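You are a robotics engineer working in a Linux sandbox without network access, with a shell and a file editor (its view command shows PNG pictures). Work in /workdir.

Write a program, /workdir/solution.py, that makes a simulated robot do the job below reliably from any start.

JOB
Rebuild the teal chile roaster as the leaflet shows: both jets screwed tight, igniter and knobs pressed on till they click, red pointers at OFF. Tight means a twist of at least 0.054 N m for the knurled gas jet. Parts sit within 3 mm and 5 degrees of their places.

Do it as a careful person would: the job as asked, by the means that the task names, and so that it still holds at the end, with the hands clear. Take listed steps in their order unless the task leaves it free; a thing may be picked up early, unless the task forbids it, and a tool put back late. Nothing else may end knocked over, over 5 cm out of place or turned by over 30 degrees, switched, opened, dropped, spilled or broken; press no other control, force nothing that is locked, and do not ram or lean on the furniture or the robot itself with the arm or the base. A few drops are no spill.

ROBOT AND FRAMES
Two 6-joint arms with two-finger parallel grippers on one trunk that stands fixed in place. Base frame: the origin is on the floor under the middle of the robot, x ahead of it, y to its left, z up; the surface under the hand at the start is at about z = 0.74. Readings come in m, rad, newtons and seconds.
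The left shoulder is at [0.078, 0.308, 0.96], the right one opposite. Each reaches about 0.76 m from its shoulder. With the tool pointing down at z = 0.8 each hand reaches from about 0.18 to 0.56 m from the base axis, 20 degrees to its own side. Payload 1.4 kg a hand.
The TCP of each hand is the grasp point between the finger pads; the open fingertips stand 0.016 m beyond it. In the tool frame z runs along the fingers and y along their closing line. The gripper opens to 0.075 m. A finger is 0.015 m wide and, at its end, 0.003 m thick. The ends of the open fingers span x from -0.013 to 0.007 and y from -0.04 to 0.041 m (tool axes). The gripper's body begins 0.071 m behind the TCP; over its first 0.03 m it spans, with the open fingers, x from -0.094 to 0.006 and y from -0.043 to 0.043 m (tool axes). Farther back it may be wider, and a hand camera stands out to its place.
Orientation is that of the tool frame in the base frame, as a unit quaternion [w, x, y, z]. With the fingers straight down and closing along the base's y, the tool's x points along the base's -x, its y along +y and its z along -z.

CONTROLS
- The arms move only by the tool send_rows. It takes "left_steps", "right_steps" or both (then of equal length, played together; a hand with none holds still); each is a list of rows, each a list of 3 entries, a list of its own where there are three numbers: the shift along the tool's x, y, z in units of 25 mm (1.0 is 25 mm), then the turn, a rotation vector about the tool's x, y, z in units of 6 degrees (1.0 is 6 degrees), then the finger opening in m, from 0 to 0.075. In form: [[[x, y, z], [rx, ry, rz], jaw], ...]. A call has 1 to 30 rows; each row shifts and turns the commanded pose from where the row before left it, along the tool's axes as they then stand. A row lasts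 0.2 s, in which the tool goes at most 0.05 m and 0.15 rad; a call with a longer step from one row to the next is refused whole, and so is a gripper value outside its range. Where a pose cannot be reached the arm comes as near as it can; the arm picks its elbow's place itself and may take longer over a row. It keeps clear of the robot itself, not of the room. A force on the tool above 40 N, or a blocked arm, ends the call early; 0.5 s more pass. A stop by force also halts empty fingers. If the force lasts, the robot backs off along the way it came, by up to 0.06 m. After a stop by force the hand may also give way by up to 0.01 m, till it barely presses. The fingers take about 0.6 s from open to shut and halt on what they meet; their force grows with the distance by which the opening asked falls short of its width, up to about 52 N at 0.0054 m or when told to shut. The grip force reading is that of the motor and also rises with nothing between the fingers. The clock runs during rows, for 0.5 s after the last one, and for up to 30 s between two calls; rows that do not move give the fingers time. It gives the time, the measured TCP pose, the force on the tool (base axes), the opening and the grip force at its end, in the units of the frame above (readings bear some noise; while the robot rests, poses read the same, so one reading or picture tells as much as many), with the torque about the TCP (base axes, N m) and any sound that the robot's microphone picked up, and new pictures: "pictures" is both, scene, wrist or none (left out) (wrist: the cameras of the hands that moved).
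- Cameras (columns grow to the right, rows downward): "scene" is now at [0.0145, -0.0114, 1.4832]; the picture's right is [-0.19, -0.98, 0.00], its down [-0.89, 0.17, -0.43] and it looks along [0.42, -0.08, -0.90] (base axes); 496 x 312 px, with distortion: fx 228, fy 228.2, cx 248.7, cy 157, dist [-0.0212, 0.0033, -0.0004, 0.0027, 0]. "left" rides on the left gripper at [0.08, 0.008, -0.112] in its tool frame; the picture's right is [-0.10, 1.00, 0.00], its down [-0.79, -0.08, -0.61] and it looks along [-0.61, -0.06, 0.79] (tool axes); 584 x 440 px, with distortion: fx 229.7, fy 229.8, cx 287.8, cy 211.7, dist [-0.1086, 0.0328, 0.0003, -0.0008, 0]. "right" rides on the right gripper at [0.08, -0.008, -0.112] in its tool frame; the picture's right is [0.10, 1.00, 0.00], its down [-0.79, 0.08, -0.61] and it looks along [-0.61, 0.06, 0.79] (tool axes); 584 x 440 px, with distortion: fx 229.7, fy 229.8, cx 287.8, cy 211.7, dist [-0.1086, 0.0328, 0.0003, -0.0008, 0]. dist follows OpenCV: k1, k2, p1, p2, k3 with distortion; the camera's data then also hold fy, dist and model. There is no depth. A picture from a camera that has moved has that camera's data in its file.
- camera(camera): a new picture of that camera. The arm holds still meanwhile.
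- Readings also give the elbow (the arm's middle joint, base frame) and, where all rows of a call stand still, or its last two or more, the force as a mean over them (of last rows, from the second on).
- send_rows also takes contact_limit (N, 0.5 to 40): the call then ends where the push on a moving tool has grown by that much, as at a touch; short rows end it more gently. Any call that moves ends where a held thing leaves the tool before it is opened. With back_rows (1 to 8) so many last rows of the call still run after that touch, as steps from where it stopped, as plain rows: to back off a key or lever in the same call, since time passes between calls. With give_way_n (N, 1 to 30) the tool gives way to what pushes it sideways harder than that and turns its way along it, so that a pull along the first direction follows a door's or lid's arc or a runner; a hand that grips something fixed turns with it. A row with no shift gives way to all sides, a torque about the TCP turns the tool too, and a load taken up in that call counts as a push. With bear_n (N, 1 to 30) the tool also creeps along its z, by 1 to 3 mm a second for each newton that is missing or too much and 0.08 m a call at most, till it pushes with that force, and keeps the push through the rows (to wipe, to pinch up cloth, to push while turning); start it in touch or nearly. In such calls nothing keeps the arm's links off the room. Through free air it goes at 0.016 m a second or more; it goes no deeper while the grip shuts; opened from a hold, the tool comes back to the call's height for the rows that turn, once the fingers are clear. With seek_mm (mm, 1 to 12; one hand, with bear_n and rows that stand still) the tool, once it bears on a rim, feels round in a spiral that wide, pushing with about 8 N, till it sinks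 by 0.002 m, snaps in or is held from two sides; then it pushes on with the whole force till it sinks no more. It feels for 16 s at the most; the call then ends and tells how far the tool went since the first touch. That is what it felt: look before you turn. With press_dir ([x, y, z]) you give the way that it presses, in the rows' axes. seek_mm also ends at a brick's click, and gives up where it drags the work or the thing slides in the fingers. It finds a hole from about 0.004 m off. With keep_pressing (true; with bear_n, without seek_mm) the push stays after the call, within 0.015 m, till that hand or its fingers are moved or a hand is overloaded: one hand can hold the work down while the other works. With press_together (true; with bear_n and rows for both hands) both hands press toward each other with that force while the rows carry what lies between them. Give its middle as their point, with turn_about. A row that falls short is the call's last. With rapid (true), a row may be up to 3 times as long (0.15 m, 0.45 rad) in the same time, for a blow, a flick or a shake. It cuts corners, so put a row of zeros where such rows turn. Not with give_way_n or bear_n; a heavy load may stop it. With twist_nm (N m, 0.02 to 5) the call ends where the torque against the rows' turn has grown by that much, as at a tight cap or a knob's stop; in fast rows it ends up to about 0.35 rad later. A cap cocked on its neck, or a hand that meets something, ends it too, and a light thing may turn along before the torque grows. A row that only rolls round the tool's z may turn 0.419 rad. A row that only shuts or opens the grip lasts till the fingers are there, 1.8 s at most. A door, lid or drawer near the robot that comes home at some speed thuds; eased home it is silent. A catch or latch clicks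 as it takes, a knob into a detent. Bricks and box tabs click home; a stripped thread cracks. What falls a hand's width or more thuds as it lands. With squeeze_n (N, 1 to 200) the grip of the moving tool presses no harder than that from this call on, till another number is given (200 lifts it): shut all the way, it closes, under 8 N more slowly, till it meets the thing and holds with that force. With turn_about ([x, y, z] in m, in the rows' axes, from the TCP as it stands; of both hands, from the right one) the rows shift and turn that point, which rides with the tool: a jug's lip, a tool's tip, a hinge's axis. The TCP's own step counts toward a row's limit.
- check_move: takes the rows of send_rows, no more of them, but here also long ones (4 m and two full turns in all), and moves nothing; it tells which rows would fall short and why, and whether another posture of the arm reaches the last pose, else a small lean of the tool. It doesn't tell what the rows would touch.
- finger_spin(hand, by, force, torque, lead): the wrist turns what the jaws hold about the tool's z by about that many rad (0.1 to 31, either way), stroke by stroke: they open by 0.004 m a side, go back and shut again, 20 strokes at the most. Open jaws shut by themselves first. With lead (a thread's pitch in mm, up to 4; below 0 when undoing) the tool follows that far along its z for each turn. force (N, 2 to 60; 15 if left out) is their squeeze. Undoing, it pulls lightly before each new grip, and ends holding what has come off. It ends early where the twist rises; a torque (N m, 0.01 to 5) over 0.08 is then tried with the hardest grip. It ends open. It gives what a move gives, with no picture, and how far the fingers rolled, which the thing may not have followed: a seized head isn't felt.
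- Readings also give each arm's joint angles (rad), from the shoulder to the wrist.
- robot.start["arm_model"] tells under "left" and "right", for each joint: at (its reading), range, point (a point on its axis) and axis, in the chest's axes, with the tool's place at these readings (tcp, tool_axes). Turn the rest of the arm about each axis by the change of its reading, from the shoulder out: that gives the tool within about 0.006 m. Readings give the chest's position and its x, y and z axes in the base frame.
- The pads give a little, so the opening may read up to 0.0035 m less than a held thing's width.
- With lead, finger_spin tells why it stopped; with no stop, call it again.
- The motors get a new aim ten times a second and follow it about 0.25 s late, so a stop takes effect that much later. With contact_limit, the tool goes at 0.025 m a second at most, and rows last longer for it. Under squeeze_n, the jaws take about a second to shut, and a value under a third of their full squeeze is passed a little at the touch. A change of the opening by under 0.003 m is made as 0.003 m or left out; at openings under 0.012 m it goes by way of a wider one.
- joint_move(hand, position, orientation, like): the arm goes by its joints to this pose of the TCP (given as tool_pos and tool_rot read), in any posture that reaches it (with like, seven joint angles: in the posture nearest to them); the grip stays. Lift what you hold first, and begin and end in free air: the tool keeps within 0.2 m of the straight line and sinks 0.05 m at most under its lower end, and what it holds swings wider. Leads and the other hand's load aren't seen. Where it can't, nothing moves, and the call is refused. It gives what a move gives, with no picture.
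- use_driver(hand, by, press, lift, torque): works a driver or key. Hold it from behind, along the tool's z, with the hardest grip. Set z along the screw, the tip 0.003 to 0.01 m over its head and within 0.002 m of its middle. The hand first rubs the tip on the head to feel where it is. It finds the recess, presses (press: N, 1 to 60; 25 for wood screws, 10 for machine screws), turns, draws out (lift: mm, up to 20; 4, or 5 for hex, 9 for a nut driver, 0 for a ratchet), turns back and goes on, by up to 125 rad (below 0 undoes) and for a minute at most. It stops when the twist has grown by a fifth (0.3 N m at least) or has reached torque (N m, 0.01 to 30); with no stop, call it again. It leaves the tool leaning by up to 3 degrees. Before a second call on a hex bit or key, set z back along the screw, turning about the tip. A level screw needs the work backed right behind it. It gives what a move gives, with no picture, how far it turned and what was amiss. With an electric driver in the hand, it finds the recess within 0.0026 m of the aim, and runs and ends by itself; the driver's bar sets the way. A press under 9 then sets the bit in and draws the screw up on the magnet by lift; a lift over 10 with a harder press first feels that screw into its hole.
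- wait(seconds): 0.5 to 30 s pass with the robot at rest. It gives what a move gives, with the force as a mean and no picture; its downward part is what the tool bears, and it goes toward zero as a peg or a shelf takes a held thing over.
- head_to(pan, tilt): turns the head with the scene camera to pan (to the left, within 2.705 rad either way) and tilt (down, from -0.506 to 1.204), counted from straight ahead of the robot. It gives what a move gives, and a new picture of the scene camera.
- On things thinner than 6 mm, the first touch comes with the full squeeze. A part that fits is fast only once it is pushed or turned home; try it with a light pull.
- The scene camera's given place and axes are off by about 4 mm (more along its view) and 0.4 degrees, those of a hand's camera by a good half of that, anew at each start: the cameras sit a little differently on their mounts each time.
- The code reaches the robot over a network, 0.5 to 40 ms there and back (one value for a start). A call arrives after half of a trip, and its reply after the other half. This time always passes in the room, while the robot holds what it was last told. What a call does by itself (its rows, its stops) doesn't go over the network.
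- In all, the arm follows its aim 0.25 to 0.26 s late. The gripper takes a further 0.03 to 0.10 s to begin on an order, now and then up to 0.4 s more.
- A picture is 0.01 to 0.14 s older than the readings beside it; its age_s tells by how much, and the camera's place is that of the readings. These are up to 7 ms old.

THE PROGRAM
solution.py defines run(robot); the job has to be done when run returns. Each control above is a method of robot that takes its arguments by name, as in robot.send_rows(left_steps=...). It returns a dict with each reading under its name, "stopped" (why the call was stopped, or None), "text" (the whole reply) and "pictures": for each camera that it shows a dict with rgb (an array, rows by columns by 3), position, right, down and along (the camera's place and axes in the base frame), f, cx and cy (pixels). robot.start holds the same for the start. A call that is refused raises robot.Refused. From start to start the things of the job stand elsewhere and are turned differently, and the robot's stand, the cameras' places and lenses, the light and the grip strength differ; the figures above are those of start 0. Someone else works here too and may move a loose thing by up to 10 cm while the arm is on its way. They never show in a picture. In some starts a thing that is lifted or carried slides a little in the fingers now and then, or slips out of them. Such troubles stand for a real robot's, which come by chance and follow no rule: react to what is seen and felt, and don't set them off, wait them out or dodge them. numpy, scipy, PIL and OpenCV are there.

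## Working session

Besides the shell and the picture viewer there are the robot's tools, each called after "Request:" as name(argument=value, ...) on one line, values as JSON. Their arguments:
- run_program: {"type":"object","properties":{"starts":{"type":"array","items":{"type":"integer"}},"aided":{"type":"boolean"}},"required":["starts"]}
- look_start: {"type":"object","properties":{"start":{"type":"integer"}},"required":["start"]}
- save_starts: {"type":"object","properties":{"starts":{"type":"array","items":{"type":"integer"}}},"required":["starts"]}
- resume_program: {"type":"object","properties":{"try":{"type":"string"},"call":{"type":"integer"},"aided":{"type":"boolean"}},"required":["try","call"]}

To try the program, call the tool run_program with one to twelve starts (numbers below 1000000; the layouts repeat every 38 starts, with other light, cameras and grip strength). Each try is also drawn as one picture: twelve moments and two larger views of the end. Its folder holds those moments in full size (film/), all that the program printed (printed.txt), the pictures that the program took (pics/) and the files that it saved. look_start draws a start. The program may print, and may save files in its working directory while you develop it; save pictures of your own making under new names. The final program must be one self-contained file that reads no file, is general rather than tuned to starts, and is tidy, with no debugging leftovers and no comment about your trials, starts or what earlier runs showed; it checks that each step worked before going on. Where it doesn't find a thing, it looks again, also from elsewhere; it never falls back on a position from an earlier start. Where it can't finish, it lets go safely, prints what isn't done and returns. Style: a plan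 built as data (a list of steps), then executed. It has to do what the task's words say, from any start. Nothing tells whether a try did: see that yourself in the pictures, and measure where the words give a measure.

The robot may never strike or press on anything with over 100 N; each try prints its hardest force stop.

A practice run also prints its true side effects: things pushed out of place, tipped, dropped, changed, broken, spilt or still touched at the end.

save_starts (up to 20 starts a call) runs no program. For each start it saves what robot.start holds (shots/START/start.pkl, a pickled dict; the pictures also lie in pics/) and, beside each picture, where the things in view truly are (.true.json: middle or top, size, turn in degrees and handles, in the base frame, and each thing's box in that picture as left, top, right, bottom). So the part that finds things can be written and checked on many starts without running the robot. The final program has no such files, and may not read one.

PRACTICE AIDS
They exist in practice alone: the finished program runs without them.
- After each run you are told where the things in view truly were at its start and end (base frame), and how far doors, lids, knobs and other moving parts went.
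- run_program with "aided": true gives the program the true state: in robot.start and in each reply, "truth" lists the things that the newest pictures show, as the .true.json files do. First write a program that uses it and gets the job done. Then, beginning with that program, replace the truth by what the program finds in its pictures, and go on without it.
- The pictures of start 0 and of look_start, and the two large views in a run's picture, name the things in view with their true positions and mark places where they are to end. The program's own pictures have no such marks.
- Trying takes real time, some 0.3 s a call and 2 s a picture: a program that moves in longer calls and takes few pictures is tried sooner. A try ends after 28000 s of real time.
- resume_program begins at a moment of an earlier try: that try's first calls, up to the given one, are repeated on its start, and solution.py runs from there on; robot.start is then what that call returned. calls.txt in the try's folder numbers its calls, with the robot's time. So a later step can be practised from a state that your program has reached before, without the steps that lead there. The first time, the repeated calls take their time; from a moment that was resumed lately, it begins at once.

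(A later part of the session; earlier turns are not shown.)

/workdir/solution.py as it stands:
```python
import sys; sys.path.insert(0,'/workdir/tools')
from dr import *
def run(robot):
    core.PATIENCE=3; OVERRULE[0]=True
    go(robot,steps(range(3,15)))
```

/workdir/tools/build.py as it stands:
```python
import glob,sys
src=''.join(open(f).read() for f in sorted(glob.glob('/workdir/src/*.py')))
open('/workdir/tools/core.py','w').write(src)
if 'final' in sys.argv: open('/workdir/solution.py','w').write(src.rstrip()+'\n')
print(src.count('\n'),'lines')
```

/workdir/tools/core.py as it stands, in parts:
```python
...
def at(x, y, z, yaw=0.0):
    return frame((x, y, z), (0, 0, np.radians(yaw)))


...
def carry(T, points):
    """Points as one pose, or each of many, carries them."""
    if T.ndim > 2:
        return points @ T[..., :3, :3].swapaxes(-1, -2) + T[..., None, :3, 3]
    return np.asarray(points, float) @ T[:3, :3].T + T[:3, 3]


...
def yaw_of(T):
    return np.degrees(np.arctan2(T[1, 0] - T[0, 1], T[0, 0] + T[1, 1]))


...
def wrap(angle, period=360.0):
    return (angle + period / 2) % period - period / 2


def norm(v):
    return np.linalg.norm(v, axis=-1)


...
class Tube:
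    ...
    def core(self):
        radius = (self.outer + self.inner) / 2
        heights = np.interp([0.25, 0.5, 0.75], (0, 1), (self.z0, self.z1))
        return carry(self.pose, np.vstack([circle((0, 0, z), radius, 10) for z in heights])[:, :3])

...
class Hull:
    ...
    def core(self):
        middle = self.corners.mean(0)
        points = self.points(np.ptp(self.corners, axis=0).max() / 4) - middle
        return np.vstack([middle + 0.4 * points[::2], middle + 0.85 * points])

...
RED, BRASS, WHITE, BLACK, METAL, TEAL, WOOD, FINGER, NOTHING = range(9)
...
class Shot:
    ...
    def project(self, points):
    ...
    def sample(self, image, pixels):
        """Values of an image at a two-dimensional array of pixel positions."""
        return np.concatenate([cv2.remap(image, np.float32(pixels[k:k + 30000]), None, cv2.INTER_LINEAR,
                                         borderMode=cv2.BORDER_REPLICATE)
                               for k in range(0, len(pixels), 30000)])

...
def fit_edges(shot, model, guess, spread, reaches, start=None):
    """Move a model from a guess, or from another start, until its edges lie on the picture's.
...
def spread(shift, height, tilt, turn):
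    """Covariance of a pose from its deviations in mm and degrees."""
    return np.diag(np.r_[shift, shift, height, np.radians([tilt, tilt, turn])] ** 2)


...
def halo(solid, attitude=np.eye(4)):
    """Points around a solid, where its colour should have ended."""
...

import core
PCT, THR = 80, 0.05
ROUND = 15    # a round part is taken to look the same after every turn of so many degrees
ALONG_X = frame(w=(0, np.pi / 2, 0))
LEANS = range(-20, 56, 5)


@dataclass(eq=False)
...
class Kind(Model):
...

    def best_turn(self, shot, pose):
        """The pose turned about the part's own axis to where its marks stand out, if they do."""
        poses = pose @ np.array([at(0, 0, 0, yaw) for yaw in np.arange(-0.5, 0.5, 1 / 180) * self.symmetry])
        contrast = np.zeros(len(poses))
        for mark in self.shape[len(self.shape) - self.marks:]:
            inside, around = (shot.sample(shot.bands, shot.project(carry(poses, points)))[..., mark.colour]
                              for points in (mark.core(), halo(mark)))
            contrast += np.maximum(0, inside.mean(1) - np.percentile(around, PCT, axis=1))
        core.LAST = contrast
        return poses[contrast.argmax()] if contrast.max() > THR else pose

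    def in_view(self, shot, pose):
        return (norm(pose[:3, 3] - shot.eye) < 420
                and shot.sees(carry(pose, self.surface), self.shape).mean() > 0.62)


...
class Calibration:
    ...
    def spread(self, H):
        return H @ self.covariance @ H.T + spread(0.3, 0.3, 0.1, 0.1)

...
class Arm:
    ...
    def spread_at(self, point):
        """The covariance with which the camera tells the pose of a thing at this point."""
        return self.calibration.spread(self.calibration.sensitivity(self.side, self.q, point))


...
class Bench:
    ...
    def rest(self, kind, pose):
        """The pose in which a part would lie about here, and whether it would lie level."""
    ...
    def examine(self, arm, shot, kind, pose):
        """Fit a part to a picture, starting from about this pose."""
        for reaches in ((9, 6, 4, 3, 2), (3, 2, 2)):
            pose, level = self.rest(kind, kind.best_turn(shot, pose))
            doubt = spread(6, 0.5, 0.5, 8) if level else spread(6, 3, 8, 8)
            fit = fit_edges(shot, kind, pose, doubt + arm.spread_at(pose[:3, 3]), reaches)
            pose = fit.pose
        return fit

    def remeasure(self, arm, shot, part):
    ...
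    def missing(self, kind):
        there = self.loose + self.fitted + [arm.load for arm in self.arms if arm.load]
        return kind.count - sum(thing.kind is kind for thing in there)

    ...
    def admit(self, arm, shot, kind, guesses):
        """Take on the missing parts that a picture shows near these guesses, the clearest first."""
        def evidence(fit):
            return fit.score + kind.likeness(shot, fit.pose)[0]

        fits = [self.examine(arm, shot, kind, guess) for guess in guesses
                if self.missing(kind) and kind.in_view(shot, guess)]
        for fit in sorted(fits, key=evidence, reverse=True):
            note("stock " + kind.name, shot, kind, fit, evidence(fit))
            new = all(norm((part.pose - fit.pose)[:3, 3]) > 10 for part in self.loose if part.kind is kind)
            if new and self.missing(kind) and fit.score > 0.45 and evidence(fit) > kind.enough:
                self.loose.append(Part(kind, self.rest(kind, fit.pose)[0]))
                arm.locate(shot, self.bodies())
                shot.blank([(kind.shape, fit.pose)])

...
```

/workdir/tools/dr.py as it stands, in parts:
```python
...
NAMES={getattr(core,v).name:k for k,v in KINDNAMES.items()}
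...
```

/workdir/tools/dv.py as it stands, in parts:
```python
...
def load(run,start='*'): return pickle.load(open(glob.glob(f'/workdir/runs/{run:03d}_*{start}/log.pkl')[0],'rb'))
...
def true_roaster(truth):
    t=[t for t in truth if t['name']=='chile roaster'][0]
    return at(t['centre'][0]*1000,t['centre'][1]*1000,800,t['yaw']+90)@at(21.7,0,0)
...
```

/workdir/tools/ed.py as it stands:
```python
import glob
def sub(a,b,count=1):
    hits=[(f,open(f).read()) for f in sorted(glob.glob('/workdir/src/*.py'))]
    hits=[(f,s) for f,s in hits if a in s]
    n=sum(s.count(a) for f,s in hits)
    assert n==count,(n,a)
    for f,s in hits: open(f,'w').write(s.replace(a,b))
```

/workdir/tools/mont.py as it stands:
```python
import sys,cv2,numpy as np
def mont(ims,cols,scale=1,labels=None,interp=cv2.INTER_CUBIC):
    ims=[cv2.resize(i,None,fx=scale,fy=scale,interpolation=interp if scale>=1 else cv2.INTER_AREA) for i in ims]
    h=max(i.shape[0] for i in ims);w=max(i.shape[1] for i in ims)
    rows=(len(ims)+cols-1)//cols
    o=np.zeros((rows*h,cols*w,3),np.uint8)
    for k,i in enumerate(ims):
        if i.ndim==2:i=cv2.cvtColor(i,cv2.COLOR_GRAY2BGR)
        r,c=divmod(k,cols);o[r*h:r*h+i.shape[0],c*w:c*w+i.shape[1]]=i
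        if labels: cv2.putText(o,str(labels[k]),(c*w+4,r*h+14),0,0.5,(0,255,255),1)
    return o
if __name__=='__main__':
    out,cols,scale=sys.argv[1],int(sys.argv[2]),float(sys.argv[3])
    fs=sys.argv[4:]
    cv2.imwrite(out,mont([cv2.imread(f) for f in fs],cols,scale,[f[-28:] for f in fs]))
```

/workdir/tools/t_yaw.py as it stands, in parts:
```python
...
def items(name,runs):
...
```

View /workdir/start0/pics/000_scene.png

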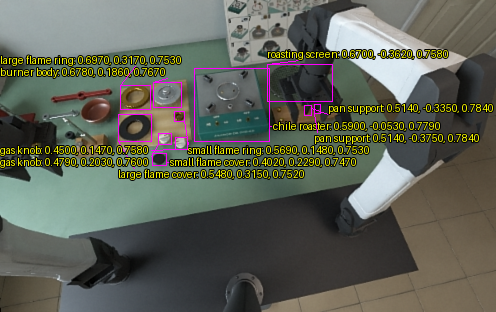

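```bash
cd /workdir/tools; cat t_yaw.py; cat lg.py nv.py tv.py; cat fake.py | head -80
```

```text
import sys; sys.path.insert(0,'/workdir/tools')
from dims import *
def items(name,runs):
    out=[]
    for r in runs:
        for f in sorted(glob.glob(f'/workdir/runs/{r:03d}_start*/notes.pkl')):
            got=0
            for n in pickle.load(open(f,'rb')):
                if n['tag'] in('again '+name,'stock '+name):
                    m=model_of(n['tag']); ts=[t for t in n['truth'] if t['name']==NAMES[m.name]]
                    if not ts: continue
                    t=min(ts,key=lambda t:norm((part_pose(t)-n['pose'])[:3,3])); T=part_pose(t)
                    if norm((T-n['pose'])[:3,3])<12 and t['tilt']<16 and got<7: out.append((n,T,f.split('/')[-2]+'#%d'%n['n'])); got+=1
    return out
if __name__=='__main__':
  for k in (BURNER,KNOB,SCREEN):
    D=items(k.name,[38]); print(k.name,len(D)); rows={p:[] for p in (50,65,80)}
    for n,T,tag in D:
        s=reshot(n)
        for p in rows:
            core.PCT=p; core.THR=-1; k.best_turn(s,n['pose']); c=core.LAST
            e=abs(wrap(yaw_of(n['pose'])+np.arange(-0.5,0.5,1/180)*k.symmetry-yaw_of(T),360 if k is SCREEN else 180))
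            rows[p].append((c[e<8].max(),c[e>25].max(),e[c.argmax()],tag))
    for p,r in rows.items():
        a=np.array([x[:3] for x in r]); print(p,'true',np.percentile(a[:,0],[0,5,15,50]).round(2).tolist(),'false',np.percentile(a[:,1],[50,85,95,100]).round(2).tolist(),'err',np.percentile(a[:,2],[50,85]).round(1).tolist(),['%s %.2f %.2f'%(x[3][4:],x[0],x[1]) for x in r if x[2]>12][:8])
import sys,glob,re
# lg.py run [start] [level] [from] [to]
run=int(sys.argv[1]); start=sys.argv[2] if len(sys.argv)>2 else '*'; level=int(sys.argv[3]) if len(sys.argv)>3 else 0
lo=int(sys.argv[4]) if len(sys.argv)>4 else 0; hi=int(sys.argv[5]) if len(sys.argv)>5 else 10**9
for f in sorted(glob.glob(f'/workdir/runs/{run:03d}_start{start}/log.txt')):
    print('#####',f.split('/')[-2]); L=open(f).read().split('\n'); row=''
    for i,l in enumerate(L):
        m=re.match(r'#(\d+) t(\d+) +(.*)',l)
        if not m:
            if l: print(l[:200])
            continue
        n,t,x=int(m[1]),m[2],m[3]
        if not lo<=n<=hi: continue
        if level>=1:
            if level==1 and (re.match(r'sight (stand|board)|stock|push|reached|station .* True',x) or (x.startswith('sight') and float(re.search(r's(\d\.\d+)',x)[1])>=0.5) or (x.startswith('screw') and 'screw' in L[i+1] and 'screw' in L[min(i+2,len(L)-1)] and 'screw' in L[min(i+3,len(L)-1)])): continue
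            if level==1: x=re.sub(r'^((?:load|inspect|again) [a-z ]+?) \([^)]*\)',r'\1',x)
            print(f'#{n}',re.sub(r'  +',' ',x)[:190]); continue
        w=x.split()
        if x.startswith('====='):
            if w[1] in('screw','press'): row+=' '+w[1].upper(); continue
            if row: print(row)
            row=f'#{n} t{t} '+(' '.join(w[-7:-4]) if w[1]=='seat_part' else w[1])+':'
        elif x.startswith('TROUBLE'): row+=f' !!#{n}[{x[8:70]}]'
        elif x.startswith('route'): row+=' %s%.0f'%(w[2][0].upper(),float(w[1]))
        elif x.startswith('station') and w[2]=='False': row+=' via'
        elif x.startswith('lowered'): row+=' d'+re.search(r'\) (\S+)',x)[1][:-1]
        elif x.startswith(('load','inspect')): row+=' '+x[0]+re.search(r' s\d?(\.\d+)',x)[1]
        elif x.startswith('verdict'): row+=(' T' if w[1]==w[2] else ' WRONG-'+w[1])+re.sub(r'\[ +','[',re.sub(r'  +',' ',x[x.index('['):]))
        elif x.startswith('confirm'): row+=' '+re.sub(r'\[ +','[',re.sub(r'  +',' ',x[8:]))
        elif x.startswith('screw') and not 'screw' in L[i+1].split()[2:3]: row+=' %.0f/%s'%(float(w[1]),w[2])
        elif x.startswith('push') and w[-1]=='1': row+=' '+w[1]+'N'
        elif x.startswith('**') and 'heard: snap' not in x or x.startswith('REFUSED'): row+=f' #{n}<{x[3:70]}>'
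        elif x.startswith('end'): row+=f' END t{t} '+x[4:]
    if row: print(row)
"""nv.py run start out n1,n2.. [tagprefix] [half] : crops of fits"""
import sys; sys.path.insert(0,'/workdir/tools')
from dr import *
def model_of(tag): return next((m for m in (*KINDS,*LANDMARKS) if tag.endswith(m.name)),None)
def view(items,out,half=45,scale=5,cols=4,plain=False):
    ims=[];lab=[]
    for n in items:
        m=model_of(n['tag']); s=reshot(n); c=carry(n['pose'],middle(m)) if isinstance(m,Kind) else n['pose'][:3,3]
        if plain: ims.append(crop(big(s,scale),s,c,half,scale)[...,::-1]); lab.append('')
        ims.append(crop(wire(s,m.shape,n['pose'],scale,step=1.5),s,c,half,scale)[...,::-1]); lab.append(f"#{n['n']} {n['tag']}")
    cv2.imwrite('/workdir/v/'+out,mont(ims,cols,1,lab))
def pickn(run,start,calls,pre=('inspect','load','again')):
    return [n for n in notes(run,start) if n['n'] in calls and n['tag'].startswith(pre)]
if __name__=='__main__':
    a=sys.argv; half=int(a[5]) if len(a)>5 else 45
    view(pickn(int(a[1]),'start'+a[2],list(map(int,a[3].split(','))),tuple(a[4].split(',')) if len(a)>4 else ('inspect','load','again')),'a.png',half,max(1,round(200/half)),plain=len(a)>6)
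"""tv.py run start calls tags half : crops with fit (magenta) and true pose (cyan), relative to the roaster"""
import sys; sys.path.insert(0,'/workdir/tools')
from nv import *
def true_pose(n,m,rel=True):
    c=carry(n['pose'],middle(m)); ts=[t for t in n['truth'] if t['name']==NAMES[m.name]]
    t=min(ts,key=lambda t:norm(1000*np.array(t['centre'])-c)); p=1000*np.array(t['centre'])
    T=at(*p,yaw_of(n['pose']))@frame(-middle(m))
    R=[x for x in n['truth'] if x['name']=='chile roaster']
    return n['roaster']@inv(true_roaster(R))@T if R and rel else T
if __name__=='__main__':
    a=sys.argv; half=int(a[5]); scale=max(1,round(180/half)); ims=[];lab=[]
    for n in pickn(int(a[1]),'start'+a[2],list(map(int,a[3].split(','))),tuple(a[4].split(','))):
        m=model_of(n['tag']); s=reshot(n); c=carry(n['pose'],middle(m))
        ims.append(crop(big(s,scale),s,c,half,scale)[...,::-1]); lab.append('')
        im=wire(s,m.shape,n['pose'],scale,step=1.5); im=wire(s,m.shape,true_pose(n,m),scale,im,(0,255,255),1.5)
        ims.append(crop(im,s,c,half,scale)[...,::-1]); lab.append(f"#{n['n']} {n['tag']}")
    cv2.imwrite('/workdir/v/a.png',mont(ims,4,1,lab))
import sys; sys.path.insert(0,'/workdir/tools')
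from dv import *
core.note=lambda *a:None
START=pickle.load(open('/workdir/shots/0/start.pkl','rb'))
def fake_bench(s,drag=True,L=None,flip=0):
    b=Bench(Fake(START)); L=L or layout(s); c=b.calibration; rng=np.random.default_rng(s)
    R=true_roaster(L)
    if drag: R[0,3]=352 if abs(yaw_of(R))<90 else 327
    c.put(ROASTER,R,1,1)
    sup=sorted([part_pose(t) for t in L if t['name']=='pan support'],key=lambda T:T[1,3])
    S=sup[0]@at(0,109,-6); S=at(*S[:2,3],740,wrap(yaw_of(S),180)); c.put(STAND,S,1,1); c.put(BOARD,at(S[0,3]+112,S[1,3]+590,740),1,1)
    for t in L:
        if t['name'] in KINDNAMES:
            T=part_pose(t); k=kind_of(t)
            if k is IGNITER and t['tilt']>45: T=at(*(1000*np.array(t['centre'][:2])),740,t['yaw']+180*flip)@at(3,0,0)@k.rests[1]
            if k is KNOB: T=T@at(0,0,0,rng.choice([0,180]))
            if k is not SUPPORT: b.loose.append(Part(k,T))
    b.loose+=[Part(SUPPORT,h) for h in b.homes(SUPPORT)]
    for k in(JET,IGNITER):
        for h in b.homes(k):
            if b.missing(k) and all(norm((p.pose-h)[:3,3])>10 for p in b.loose): b.loose.append(Part(k,h))
    return b
def lean(T): return np.degrees(np.arccos(-T[2,2]))*(1 if T[2,0]<=0 else -1)
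def plan(b,step):
    txt=''
    for n in range(5):
        r=min((Route(b,p,step) for p in b.loose if p.kind is step.kind),key=lambda r:r.cost)
        if r.cost>HOPELESS: txt+=' FAIL%.0f'%r.cost; break
        a=r.arm; W=r.part.pose@r.grasp; a.hold=r.grip; a.held=inv(r.grasp); a.load=r.part; b.loose.remove(r.part)
        d=Route(b,r.part,step); a.load=None; b.loose.append(r.part); V=d.station@r.grasp
        txt+=('%.0f'%r.cost if n==0 else '+')+a.side[0].upper()+'%s%.0f/%.1f>%.0f'%('abc'[step.kind.grips.index(r.grip)],lean(W),a.angles(W)[2],lean(V))
        r.part.pose=d.station
        if d.final: break
    b.loose.remove(r.part); b.fitted.append(step); return txt
if __name__=='__main__':
    for s in map(int,sys.argv[1:]):
        b=fake_bench(s); t0=time.time()
        print(s,' '.join(plan(b,step) for step in PLAN),'t%.0f'%(time.time()-t0),flush=True)
```

```bash
cd /workdir; ls runs | tail -30; python tools/lg.py 38 0 1 | sed -n '1,400p' | grep -n "support" | head -60
```

```text
032_start6
032_start7
032_start9
033_start1
033_start6
034_start2
034_start4
035_start1
035_start12
035_start6
035_start9
036_start2
037_start0
037_start1
037_start10
037_start11
037_start20
037_start32
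037_start34
037_start9
038_start0
038_start13
038_start2
038_start22
038_start23
038_start3
038_start31
038_start5
038_start7
038_start9
155:#401 again pan support s0.83 n64 | err [1.7 1. 0.4] tilt 0 dyaw -1.1
156:#401 again pan support s0.86 n76 | err [1.6 1.1 0.3] tilt 0 dyaw -0.4
157:#401 again pan support s0.95 n79 | err [1.4 1. 0.6] tilt 0 dyaw -0.6
183:#450 ===== seat_part put in the back left pan support real 1038 cpu 48
185:#453 again pan support s0.98 n99 | err [0.4 0.8 0.5] tilt 0 dyaw -0.2
188:#462 load pan support s0.88 n94 (5.8 0.2 -0.1 | 0.1 3.9 -0.8) | err [ 4.2 -0.9 0.8] rel [ 3.8 -3.6 0.8] true [ 57.8 -56.7 28.5] tilt 1 dyaw 0.8
191:#470 load pan support s0.74 n81 (4.8 -0.9 -0.4 | 0.8 3.3 -0.7) | err [ 6.3 -3.5 -1.2] rel [ 6.2 -5.8 -1.2] true [ 55.7 -56. 30.5] tilt 4 dyaw 1.3
194:#478 load pan support s0.75 n83 (4.4 -0.0 -0.7 | -0.1 3.2 -0.4) | err [ 6.6 -4.9 -3.1] rel [ 6.8 -7.1 -3.1] true [ 55.5 -54. 30.5] tilt 7 dyaw 2.4
197:#486 load pan support s0.74 n83 (7.0 -0.3 -1.4 | 0.1 4.8 -0.2) | err [ 9.4 -8.5 -5.4] rel [ 10.1 -10.3 -5.4] true [ 52. -50.4 31.5] tilt 10 dyaw 2.8
200:#494 load pan support s0.84 n74 (-0.3 0.5 0.1 | -0.2 0.0 1.1) | err [ 9.1 -8. -6.6] rel [ 9.8 -9.7 -6.6] true [ 50.8 -48.5 36.5] tilt 15 dyaw 1.6
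203:#499 load pan support s0.79 n109 (6.4 -0.3 -1.9 | 0.3 4.4 -0.4) | err [ 11.1 -10.9 -8.3] rel [ 12.1 -12.2 -8.3] true [ 50.9 -49.5 35.5] tilt 15 dyaw 2.0
207:#511 again pan support s0.26 n134 | err [ 22.4 -49.6 7.6] rel [ 28.2 -49.5 7.6] true [ 27.4 -30.2 -6.5] tilt 22 dyaw -88.6
208:#511 TROUBLE the pan support is not where it was
210:#516 again pan support s0.99 n173 | err [-0.4 0.6 0.5] tilt 0 dyaw 0.0
213:#525 load pan support s0.61 n75 (5.5 -1.3 -0.3 | 1.1 3.6 -0.4) | err [ 5.7 -2.4 0. ] rel [ 5.8 -4.4 0. ] true [ 54.7 -56.1 25.5] tilt 0 dyaw 0.2
216:#533 load pan support s0.55 n96 (-2.4 1.7 0.3 | -1.2 -1.8 0.1) | err [ 3.6 -2. -0.3] rel [ 3.7 -4.3 -0.3] true [ 52.5 -54.4 29.5] tilt 4 dyaw 0.5
219:#540 load pan support s0.61 n92 (-2.2 -0.2 0.1 | 0.2 -1.6 -0.4) | err [ 3.5 -0.6 1.3] rel [ 3.4 -2.8 1.3] true [ 53.7 -56.2 29.5] tilt 2 dyaw 1.3
222:#548 load pan support s0.71 n77 (5.2 -0.3 -0.3 | 0.3 3.5 -0.6) | err [ 4.5 -2.7 -0.6] rel [ 4.7 -4.7 -0.6] true [ 56.7 -55.9 26.5] tilt 0 dyaw 1.2
225:#556 load pan support s0.52 n66 (-4.7 0.3 0.4 | -0.2 -3.1 0.2) | err [ 3.1 -0.5 0.9] rel [ 3.1 -2.8 0.9] true [ 54.6 -55.1 29.5] tilt 4 dyaw 1.2
228:#564 load pan support s0.71 n76 (5.4 -0.2 -0.4 | -0.0 3.6 -0.5) | err [ 4.4 -3.3 -1.1] rel [ 4.7 -5.5 -1.1] true [ 57.7 -55.7 29.5] tilt 1 dyaw 2.3
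231:#572 load pan support s0.74 n92 (-5.1 0.2 0.6 | -0.1 -3.4 0.8) | err [ 3.3 -1.7 0.4] rel [ 3.4 -3.9 0.4] true [ 54.2 -52.1 31.5] tilt 4 dyaw 1.0
234:#578 load pan support s0.45 n135 (-1.6 0.1 0.1 | 0.1 -1.3 -0.4) | err [ 2.9 -0.8 1.1] rel [ 3. -3.1 1.1] true [ 53.7 -56.2 29.5] tilt 1 dyaw 1.2
238:#590 again pan support s0.52 n101 | err [ 24.9 -27.6 0.5] rel [ 28.2 -27. 0.5] true [ 57.9 -57.7 0.5] tilt 0 dyaw 2.6
239:#590 TROUBLE the pan support is not where it was
241:#595 again pan support s0.32 n112 | err [31.5 -4.4 0.5] rel [31.8 -2.9 0.5] true [ 57.9 -57.7 0.5] tilt 0 dyaw -89.3
242:#595 TROUBLE the pan support is not where it was
243:#595 TROUBLE GIVEN UP the pan support is not where it was
245:#596 ===== seat_part put in the back right pan support real 1984 cpu 58
247:#599 again pan support s0.99 n173 | err [0. 1.1 0.6] tilt 0 dyaw 0.0
249:#609 load pan support s0.68 n68 (-1.9 0.7 0.1 | -0.5 -1.2 0.3) | err [1.8 1.7 0.4] rel [ 2.1 -0.9 0.4] true [ 69.9 -73.4 29.5] tilt 4 dyaw 0.4
252:#617 load pan support s0.89 n66 (0.2 -0.0 -0.1 | 0.1 0.5 0.1) | err [0.9 3.2 0.3] rel [1.4 0.2 0.3] true [ 73.7 -70.9 25.5] tilt 7 dyaw -0.2
255:#625 load pan support s0.72 n70 (-0.1 -0.0 -0.3 | -0.0 -0.1 -0.2) | err [0.2 2.6 0.4] rel [ 0.9 -0.6 0.4] true [ 70.9 -73.3 25.5] tilt 7 dyaw 0.1
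258:#633 load pan support s0.59 n96 (0.2 -0.1 -0.2 | 0.2 0.1 -0.4) | err [0.3 2.2 0.4] rel [ 1.1 -1.1 0.4] true [ 70. -74.4 25.5] tilt 7 dyaw 0.2
261:#641 load pan support s0.77 n66 (-0.1 0.1 -0.1 | -0.2 0.0 -0.1) | err [-0. 2.2 0.1] rel [ 0.9 -1.2 0.1] true [ 70. -74.4 25.5] tilt 8 dyaw 0.3
264:#649 load pan support s0.77 n66 (0.1 -0.0 -0.1 | 0.1 0.1 0.0) | err [ 0.9 2.1 -0.1] rel [ 1.8 -1.2 -0.1] true [ 70. -74.4 25.5] tilt 7 dyaw 0.0
267:#657 load pan support s0.76 n66 (0.0 -0.0 -0.2 | 0.0 0.0 0.0) | err [ 0.1 2.5 -0. ] rel [ 1. -1. -0.] true [ 71. -74.3 25.5] tilt 8 dyaw 0.3
270:#665 load pan support s0.73 n66 (-0.2 -0.1 -0.0 | 0.1 -0.1 -0.0) | err [ 0.4 1.8 -0. ] rel [ 1.4 -1.6 -0. ] true [ 70. -74.4 25.5] tilt 8 dyaw 0.2
273:#673 load pan support s0.68 n66 (0.3 -0.0 -0.1 | -0.1 0.4 -0.2) | err [ 0.1 2.5 -0.1] rel [ 1. -1. -0.1] true [ 71. -74.3 25.5] tilt 7 dyaw 1.0
276:#686 inspect pan support s0.64 n176 | err [ 12.1 -13.8 17.5] rel [ 14.8 -15.5 17.5] true [ 57.9 -57.7 0.5] tilt 0 dyaw 5.5
277:#689 inspect pan support s0.12 n116 | err [ 11.1 -12.8 22.1] rel [ 13.5 -14.6 22.1] true [ 57.9 -57.7 0.5] tilt 0 dyaw 5.4
280:#689 ===== seat_part put in the front left pan support real 2627 cpu 62
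287:#698 again pan support s0.23 n107 | err [-28.5 16.1 0.5] tilt 0 dyaw -55.3
288:#698 TROUBLE the pan support is not where it was
293:#706 again pan support s1.00 n171 | err [-0.2 0. 0.5] tilt 0 dyaw 0.2
295:#717 load pan support s0.53 n95 (3.3 -1.6 -0.0 | 1.0 2.2 -0.9) | err [-3. 7. 1.2] rel [-3.7 2.7 1.2] true [-56.1 58.2 24.5] tilt 1 dyaw 0.5
298:#725 load pan support s0.58 n104 (3.4 0.4 -0.1 | 0.1 1.9 0.8) | err [-3.5 7.9 0.8] rel [-4.2 3.6 0.8] true [-56.9 57.1 26.5] tilt 3 dyaw 0.3
301:#733 load pan support s0.51 n89 (5.9 -1.9 -0.5 | 1.4 3.9 -1.3) | err [-7. 10.5 -1.9] rel [-8. 5.7 -1.9] true [-51.7 55.8 28.5] tilt 5 dyaw 1.0
304:#740 load pan support s0.51 n73 (5.6 -1.8 -1.0 | 1.1 3.8 -1.4) | err [-8.2 12.9 -3.7] rel [-9.4 7.9 -3.7] true [-50.5 53.9 30.5] tilt 9 dyaw 3.3
307:#747 load pan support s0.44 n88 (5.9 -1.1 -1.5 | 0.5 4.1 -0.5) | err [-10. 15.7 -6.2] rel [-11.6 10.6 -6.2] true [-49. 50. 31.5] tilt 12 dyaw 3.4
310:#755 load pan support s0.37 n66 (0.2 0.0 -0.1 | 0.2 0.1 0.4) | err [-9.7 15.3 -7.8] rel [-11.4 10.3 -7.8] true [-46.7 47.3 34.5] tilt 16 dyaw 3.7
313:#763 load pan support s0.45 n94 (7.5 -1.3 -2.5 | 0.4 5.3 -1.1) | err [-12.3 18.1 -10.6] rel [-14.4 12.8 -10.6] true [-45.8 48.4 35.5] tilt 16 dyaw 4.9
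316:#775 inspect pan support s0.54 n84 | err [-54.5 116.5 25.4] rel [-68.4 105.4 25.4] true [ 10.7 -50.4 -12.5] tilt 90 dyaw 37.4
317:#778 inspect pan support s0.17 n90 | err [-55.1 117.2 25.8] rel [-69.3 106.2 25.8] true [ 10.7 -50.4 -12.5] tilt 90 dyaw 37.2
320:#778 TROUBLE the pan support does not sit right
322:#781 again pan support s0.46 n78 | err [-55.7 124.2 27.8] rel [-70.8 113. 27.8] true [ 10.7 -50.4 -12.5] tilt 90 dyaw 72.2
323:#781 TROUBLE the pan support is not where it was
324:#781 TROUBLE GIVEN UP the pan support is not where it was
326:#782 ===== seat_part put in the front right pan support real 3012 cpu 77
328:#785 again pan support s0.23 n86 | err [-89.6 129.1 23.5] rel [-105.2 113.8 23.5] true [ 10.7 -50.4 -12.5] tilt 90 dyaw -85.4
329:#785 TROUBLE the pan support is not where it was
```

```bash
cd /workdir; python - <<'E'
import sys; sys.path.insert(0,'tools')
from ed import sub
sub('''import core
PCT, THR = 80, 0.05
''','')
sub('''    def best_turn(self, shot, pose):
        """The pose turned about the part's own axis to where its marks stand out, if they do."""
        poses = pose @ np.array([at(0, 0, 0, yaw) for yaw in np.arange(-0.5, 0.5, 1 / 180) * self.symmetry])
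        contrast = np.zeros(len(poses))
        for mark in self.shape[len(self.shape) - self.marks:]:
            inside, around = (shot.sample(shot.bands, shot.project(carry(poses, points)))[..., mark.colour]
                              for points in (mark.core(), halo(mark)))
            contrast += np.maximum(0, inside.mean(1) - np.percentile(around, PCT, axis=1))
        core.LAST = contrast
        return poses[contrast.argmax()] if contrast.max() > THR else pose
''','''    def best_turn(self, shot, pose):
        """The pose turned about the part's own axis to where its marks stand out, and whether they do."""
        poses = pose @ np.array([at(0, 0, 0, yaw) for yaw in np.arange(-0.5, 0.5, 1 / 180) * self.symmetry])
        contrast = np.zeros(len(poses))
        for mark in self.shape[len(self.shape) - self.marks:]:
            inside, around = (shot.sample(shot.bands, shot.project(carry(poses, points)))[..., mark.colour]
                              for points in (mark.core(), halo(mark)))
            contrast += np.maximum(0, inside.mean(1) - np.percentile(around, 80, axis=1)) / CLEAR[mark.colour]
        return (poses[contrast.argmax()], True) if contrast.max() > 1 else (pose, not self.marks)
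''')
sub('''LEANS = range(-20, 56, 5)
''','''LEANS = range(-20, 56, 5)
CLEAR = {BLACK: 0.3, RED: 0.1, WOOD: 0.22}    # the contrast at which a mark is taken to be seen
''')
sub('''        for reaches in ((9, 6, 4, 3, 2), (3, 2, 2)):
            pose, level = self.rest(kind, kind.best_turn(shot, pose))
            doubt = spread(6, 0.5, 0.5, 8) if level else spread(6, 3, 8, 8)
            fit = fit_edges(shot, kind, pose, doubt + arm.spread_at(pose[:3, 3]), reaches)
            pose = fit.pose
        return fit
''','''        def fit(pose, reaches):
            pose, level = self.rest(kind, pose)
            doubt = spread(6, 0.5, 0.5, 8) if level else spread(6, 3, 8, 8)
            return fit_edges(shot, kind, pose, doubt + arm.spread_at(pose[:3, 3]), reaches)

        return fit(kind.best_turn(shot, fit(pose, (9, 6, 4, 3, 2)).pose)[0], (3, 2, 2))
''')
sub('''        fits = [self.examine(arm, shot, kind, guess) for guess in guesses
                if self.missing(kind) and kind.in_view(shot, guess)]
''','''        fits = [self.examine(arm, shot, kind, kind.best_turn(shot, guess)[0]) for guess in guesses
                if self.missing(kind) and kind.in_view(shot, guess)]
''')
sub('''            if new and self.missing(kind) and fit.score > 0.45 and evidence(fit) > kind.enough:
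''','''            clear = fit.score > 0.45 and evidence(fit) > kind.enough and kind.best_turn(shot, fit.pose)[1]
            if new and clear and self.missing(kind):
''')
E
python tools/build.py; python tools/tv.py 38 0 462,609,617,717 load 110
```

```text
1967 lines
```

View /workdir/v/a.png

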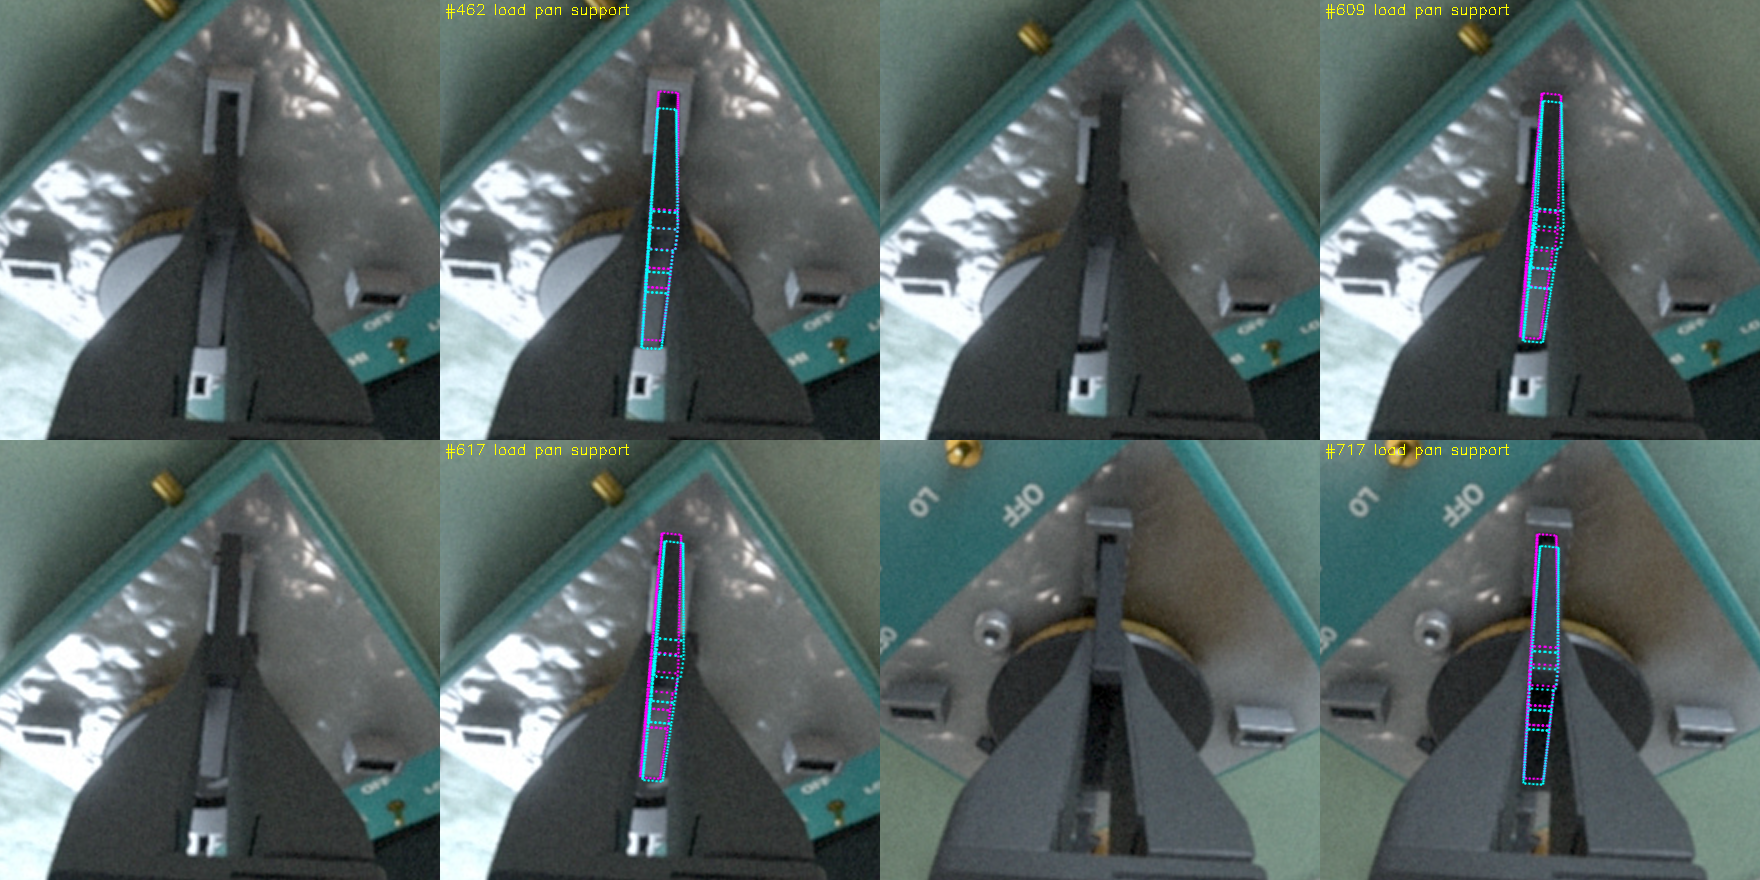

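```bash
cd /workdir; python tools/lg.py 38 '*' 0 | python -c "
import sys,re,collections
D=collections.defaultdict(list)
for l in sys.stdin:
    m=re.match(r'#\d+ t\d+ (.*?):(.*)',l)
    if m: 
        ds=re.findall(r' d(-?[\d.]+)',m[2])
        if ds: D[m[1]].append('/'.join(ds))
for k,v in D.items():
    if 'support' not in k: print(k,':',' | '.join(v)[:420])
"; sed -n 1,60p tools/dv.py
```

```text
large flame ring : -15.7/-14.8/-15.0 | -1.0 | 4.4/-0.6 | -1.0 | -16.3/-14.6 | -0.8 | -1.2 | 0.3 | 0.7 | 0.5
large flame cover : -8.8/-13.3/-9.2 | 0.8 | 0.3 | -0.4 | -8.6/-7.4/-7.6 | -0.6 | 1.7 | 0.9 | 2.1
small flame ring : -11.6 | 0.0 | 0.1 | 0.2 | -13.9 | 7.5/7.2/0.3 | 0.2 | 1.3 | 0.8 | 0.3
small flame cover : -8.9 | 0.1 | 6.6/0.7 | 6.0/6.2/0.3 | -9.9 | 6.3/6.7/1.1 | 0.6 | 0.9 | 1.3 | 0.6
the left knob : 14.8/14.9/3.1 | 2.9/15.3/3.5 | 13.6/13.6/1.2 | 6.9/13.9/6.6 | -0.2 | 3.9/16.3/4.4 | 2.3 | 1.0 | 3.2/15.9/4.2 | 11.3/12.0/0.2
the right knob : 2.2 | 16.6/16.7/4.8 | 1.7 | 13.4/13.8/13.6/13.5/13.6/14.2/14.3/13.3/14.5/13.6/14.7/14.3/14.4 | -0.4 | 4.2/16.7/4.6 | 2.8/14.8/3.6 | 2.3 | 1.3
over the jets : 4.9/-1.1 | -0.1 | -1.6 | -1.6 | -0.8 | -2.0 | -1.2 | -0.2
"""dev helpers around core"""
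import sys; sys.path.insert(0,'/workdir/tools')
from core import *
import core, pickle, glob, time, os
from mont import mont
np.set_printoptions(precision=1,suppress=True,linewidth=170)
def save(f,im): cv2.imwrite('/workdir/v/'+f,im[...,::-1])
def load(run,start='*'): return pickle.load(open(glob.glob(f'/workdir/runs/{run:03d}_*{start}/log.pkl')[0],'rb'))
def fmt(T): return '(%.1f %.1f %.1f | yaw %.1f tilt %.1f)'%(*T[:3,3],yaw_of(T),tilt_of(T))
def fmtw(d): return '(%.1f %.1f %.1f | %.1f %.1f %.1f)'%(*d[:3],*np.degrees(d[3:]))
def true_roaster(truth):
    t=[t for t in truth if t['name']=='chile roaster'][0]
    return at(t['centre'][0]*1000,t['centre'][1]*1000,800,t['yaw']+90)@at(21.7,0,0)
def dots(im,px,col,scale,r=6):
    for q in px:
        if np.isfinite(q).all() and abs(q).max()<2000: cv2.circle(im,tuple((((q+.5)*scale-.5)*8).round().astype(int)),r,col,-1,cv2.LINE_AA,3)
def big(shot,scale=2,gamma=0.75): return cv2.resize((255*(shot.rgb/255.)**gamma).astype(np.uint8),None,fx=scale,fy=scale,interpolation=cv2.INTER_CUBIC)
def draw(shot,model,pose,scale=2,im=None):
    im=big(shot,scale) if im is None else im
    P,px,n,off,w=model.measure(shot,pose,2); ok=(w>0.2)&(abs(off)<1)
    dots(im,px[ok],(0,255,0),scale); dots(im,px[~ok],(255,0,0),scale); return im
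def wire(shot,shape,pose,scale=2,im=None,col=(255,0,255),step=2,hide=True):
    im=big(shot,scale) if im is None else im
    P=carry(pose,np.vstack([s.edges(carry(inv(pose),shot.eye),step) for s in shape])[:,:3])
    if hide:
        r=P-shot.eye; P=P[cast([(shape,pose)],shot.eye,r/norm(r)[:,None])[0]>norm(r)-0.5]
    dots(im,shot.project(P),col,scale,5); return im
def crop(im,shot,p,half,scale):
    c=((shot.project(p)+.5)*scale).astype(int); h=int(half*scale)
    im=cv2.copyMakeBorder(im,4*h,4*h,4*h,4*h,cv2.BORDER_CONSTANT); c=np.clip(c,-2*h,[im.shape[1]-6*h,im.shape[0]-6*h])+4*h
    return im[c[1]-h:c[1]+h,c[0]-h:c[0]+h]
class Fake:
    def __init__(s,start): s.start=start

class Rec:
    """records calls, keeps truth, numbers calls"""
    def __init__(s,robot): s._r=robot; s.start=robot.start; s.log=[('start',{},robot.start)]; s.n=0; s.truth=list(robot.start.get('truth') or []); s.t=0; s.notes=[]
    def __getstate__(s): return dict(start=s.start,n=s.n,truth=s.truth,t=s.t)
    def __setstate__(s,d): s.__dict__.update(d); s.log=[]; s.notes=[]
    def __getattr__(s,name):
        if name.startswith('_'): raise AttributeError(name)
        if name=='Refused': return s._r.Refused
        def f(**k):
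            r=getattr(s._r,name)(**k); s.n+=1; s.log.append((name,k,r)); s.t=r.get('time_s',s.t)
            if r.get('truth'): s.truth=r['truth']
            extra=' | '.join(l for l in r['text'].split('\n') if l.strip() and not l.startswith(('left_','right_','chest','time_s','head pan','left joints','right joints')))
            if extra and name not in('camera','head_to') or r.get('stopped'): print(f'   #{s.n} t{s.t:.0f} {name}: {extra[:400]}')
            return r
        return f
REC=[None]
def say(*a): print(f'#{REC[0].n} t{REC[0].t:.0f}',*a,flush=True)
def _note(tag,*a):
    rec=REC[0]
    if len(a)>=3 and isinstance(a[2],Fit):
        shot,model,fit=a[:3]; say(tag,fmt(fit.pose),'score %.2f n %d'%(fit.score,fit.count),*[fmtw(x) if isinstance(x,np.ndarray) and x.shape==(6,) else x for x in a[3:]])
        keep(tag,shot,fit.pose)
    else: say(tag,*[fmt(x) if isinstance(x,np.ndarray) and x.shape==(4,4) else fmtw(x) if isinstance(x,np.ndarray) and x.shape==(6,) else '%.2f'%x if isinstance(x,float) else x for x in a])
def keep(tag,shot,pose=None,**k):
    rec=REC[0]
    rec.notes.append(dict(tag=tag,n=rec.n,pic=dict(rgb=shot.rgb,f=shot.focal[0],fy=shot.focal[1],cx=shot.centre[0],cy=shot.centre[1],dist=shot.dist),cam=shot.pose.copy(),bodies=list(shot.bodies),pose=pose,truth=rec.truth,**k))
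```

```bash
cd /workdir; python - <<'E'
import sys; sys.path.insert(0,'tools')
from dr import *
for f in sorted(glob.glob('/workdir/runs/038_start*/log.pkl')):
    L=pickle.load(open(f,'rb')); seen={}
    for name,k,r in L:
        for t in r.get('truth') or []: seen[t['name']]=t
    R=true_roaster([seen['chile roaster']]); out=[]
    for k in (BURNER,LARGE_RING,LARGE_COVER,SMALL_RING,SMALL_COVER):
        p=carry(inv(R),1000*np.array(seen[NAMES[k.name]]['centre'])); out.append('(%5.1f %5.1f)'%tuple(p[:2]) if norm(p[:2])<9 else '     --      ')
    print(f.split('/')[-2][4:].ljust(8),*out,'yaw %.0f'%yaw_of(R),'burner dyaw %.1f'%wrap(seen[NAMES[BURNER.name]]['yaw']-seen['chile roaster']['yaw'],90))
print(seen[NAMES[BURNER.name]]); print(seen['chile roaster'])
E
```

```text
start0        --            --            --            --       ( -6.2   4.9) yaw -7 burner dyaw 9.0
start13  (  1.4   0.0) (  0.4  -0.1) (  0.3   0.9) (  0.4  -0.1) (  0.4  -0.1) yaw -5 burner dyaw 1.0
start2   ( -0.8  -1.5) ( -0.8  -2.5) ( -1.9  -3.4) (  0.3  -0.5) (  0.3  -0.5) yaw 4 burner dyaw -2.0
start22  (  0.4   0.7) ( -0.6   0.6) ( -0.5  -0.4) (  0.4   0.7) (  0.5  -0.3) yaw -7 burner dyaw 3.0
start23       --            --            --            --            --       yaw 180 burner dyaw 0.0
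start3   ( -0.6  -0.2) ( -0.7   0.8) ( -1.8   1.7) ( -0.6  -0.2) (  0.5  -1.1) yaw -5 burner dyaw 0.0
start31       --            --            --            --            --       yaw 7 burner dyaw 6.0
start5   (  1.5  -0.6) (  2.5  -0.5) (  2.5  -0.5) (  1.5  -0.6) (  2.6  -1.5) yaw -6 burner dyaw 0.0
start7   (  2.6   0.6) (  2.6   0.6)      --       (  2.6   0.6) (  2.5  -0.4) yaw 8 burner dyaw 0.0
start9   ( -1.6  -0.6) ( -1.5  -1.6) ( -2.5  -1.7) ( -0.5  -1.5) ( -0.5  -1.5) yaw 176 burner dyaw 0.0
{'name': 'burner body', 'centre': [0.326, 0.001, 0.822], 'size': [0.112, 0.112, 0.043], 'yaw': -94.0, 'tilt': 0, 'foot_top_z': [0.8, 0.843]}
{'name': 'chile roaster', 'centre': [0.346, -0.001, 0.779], 'size': [0.25, 0.296, 0.077], 'yaw': 86.0, 'tilt': 0, 'foot_top_z': [0.74, 0.817]}
```

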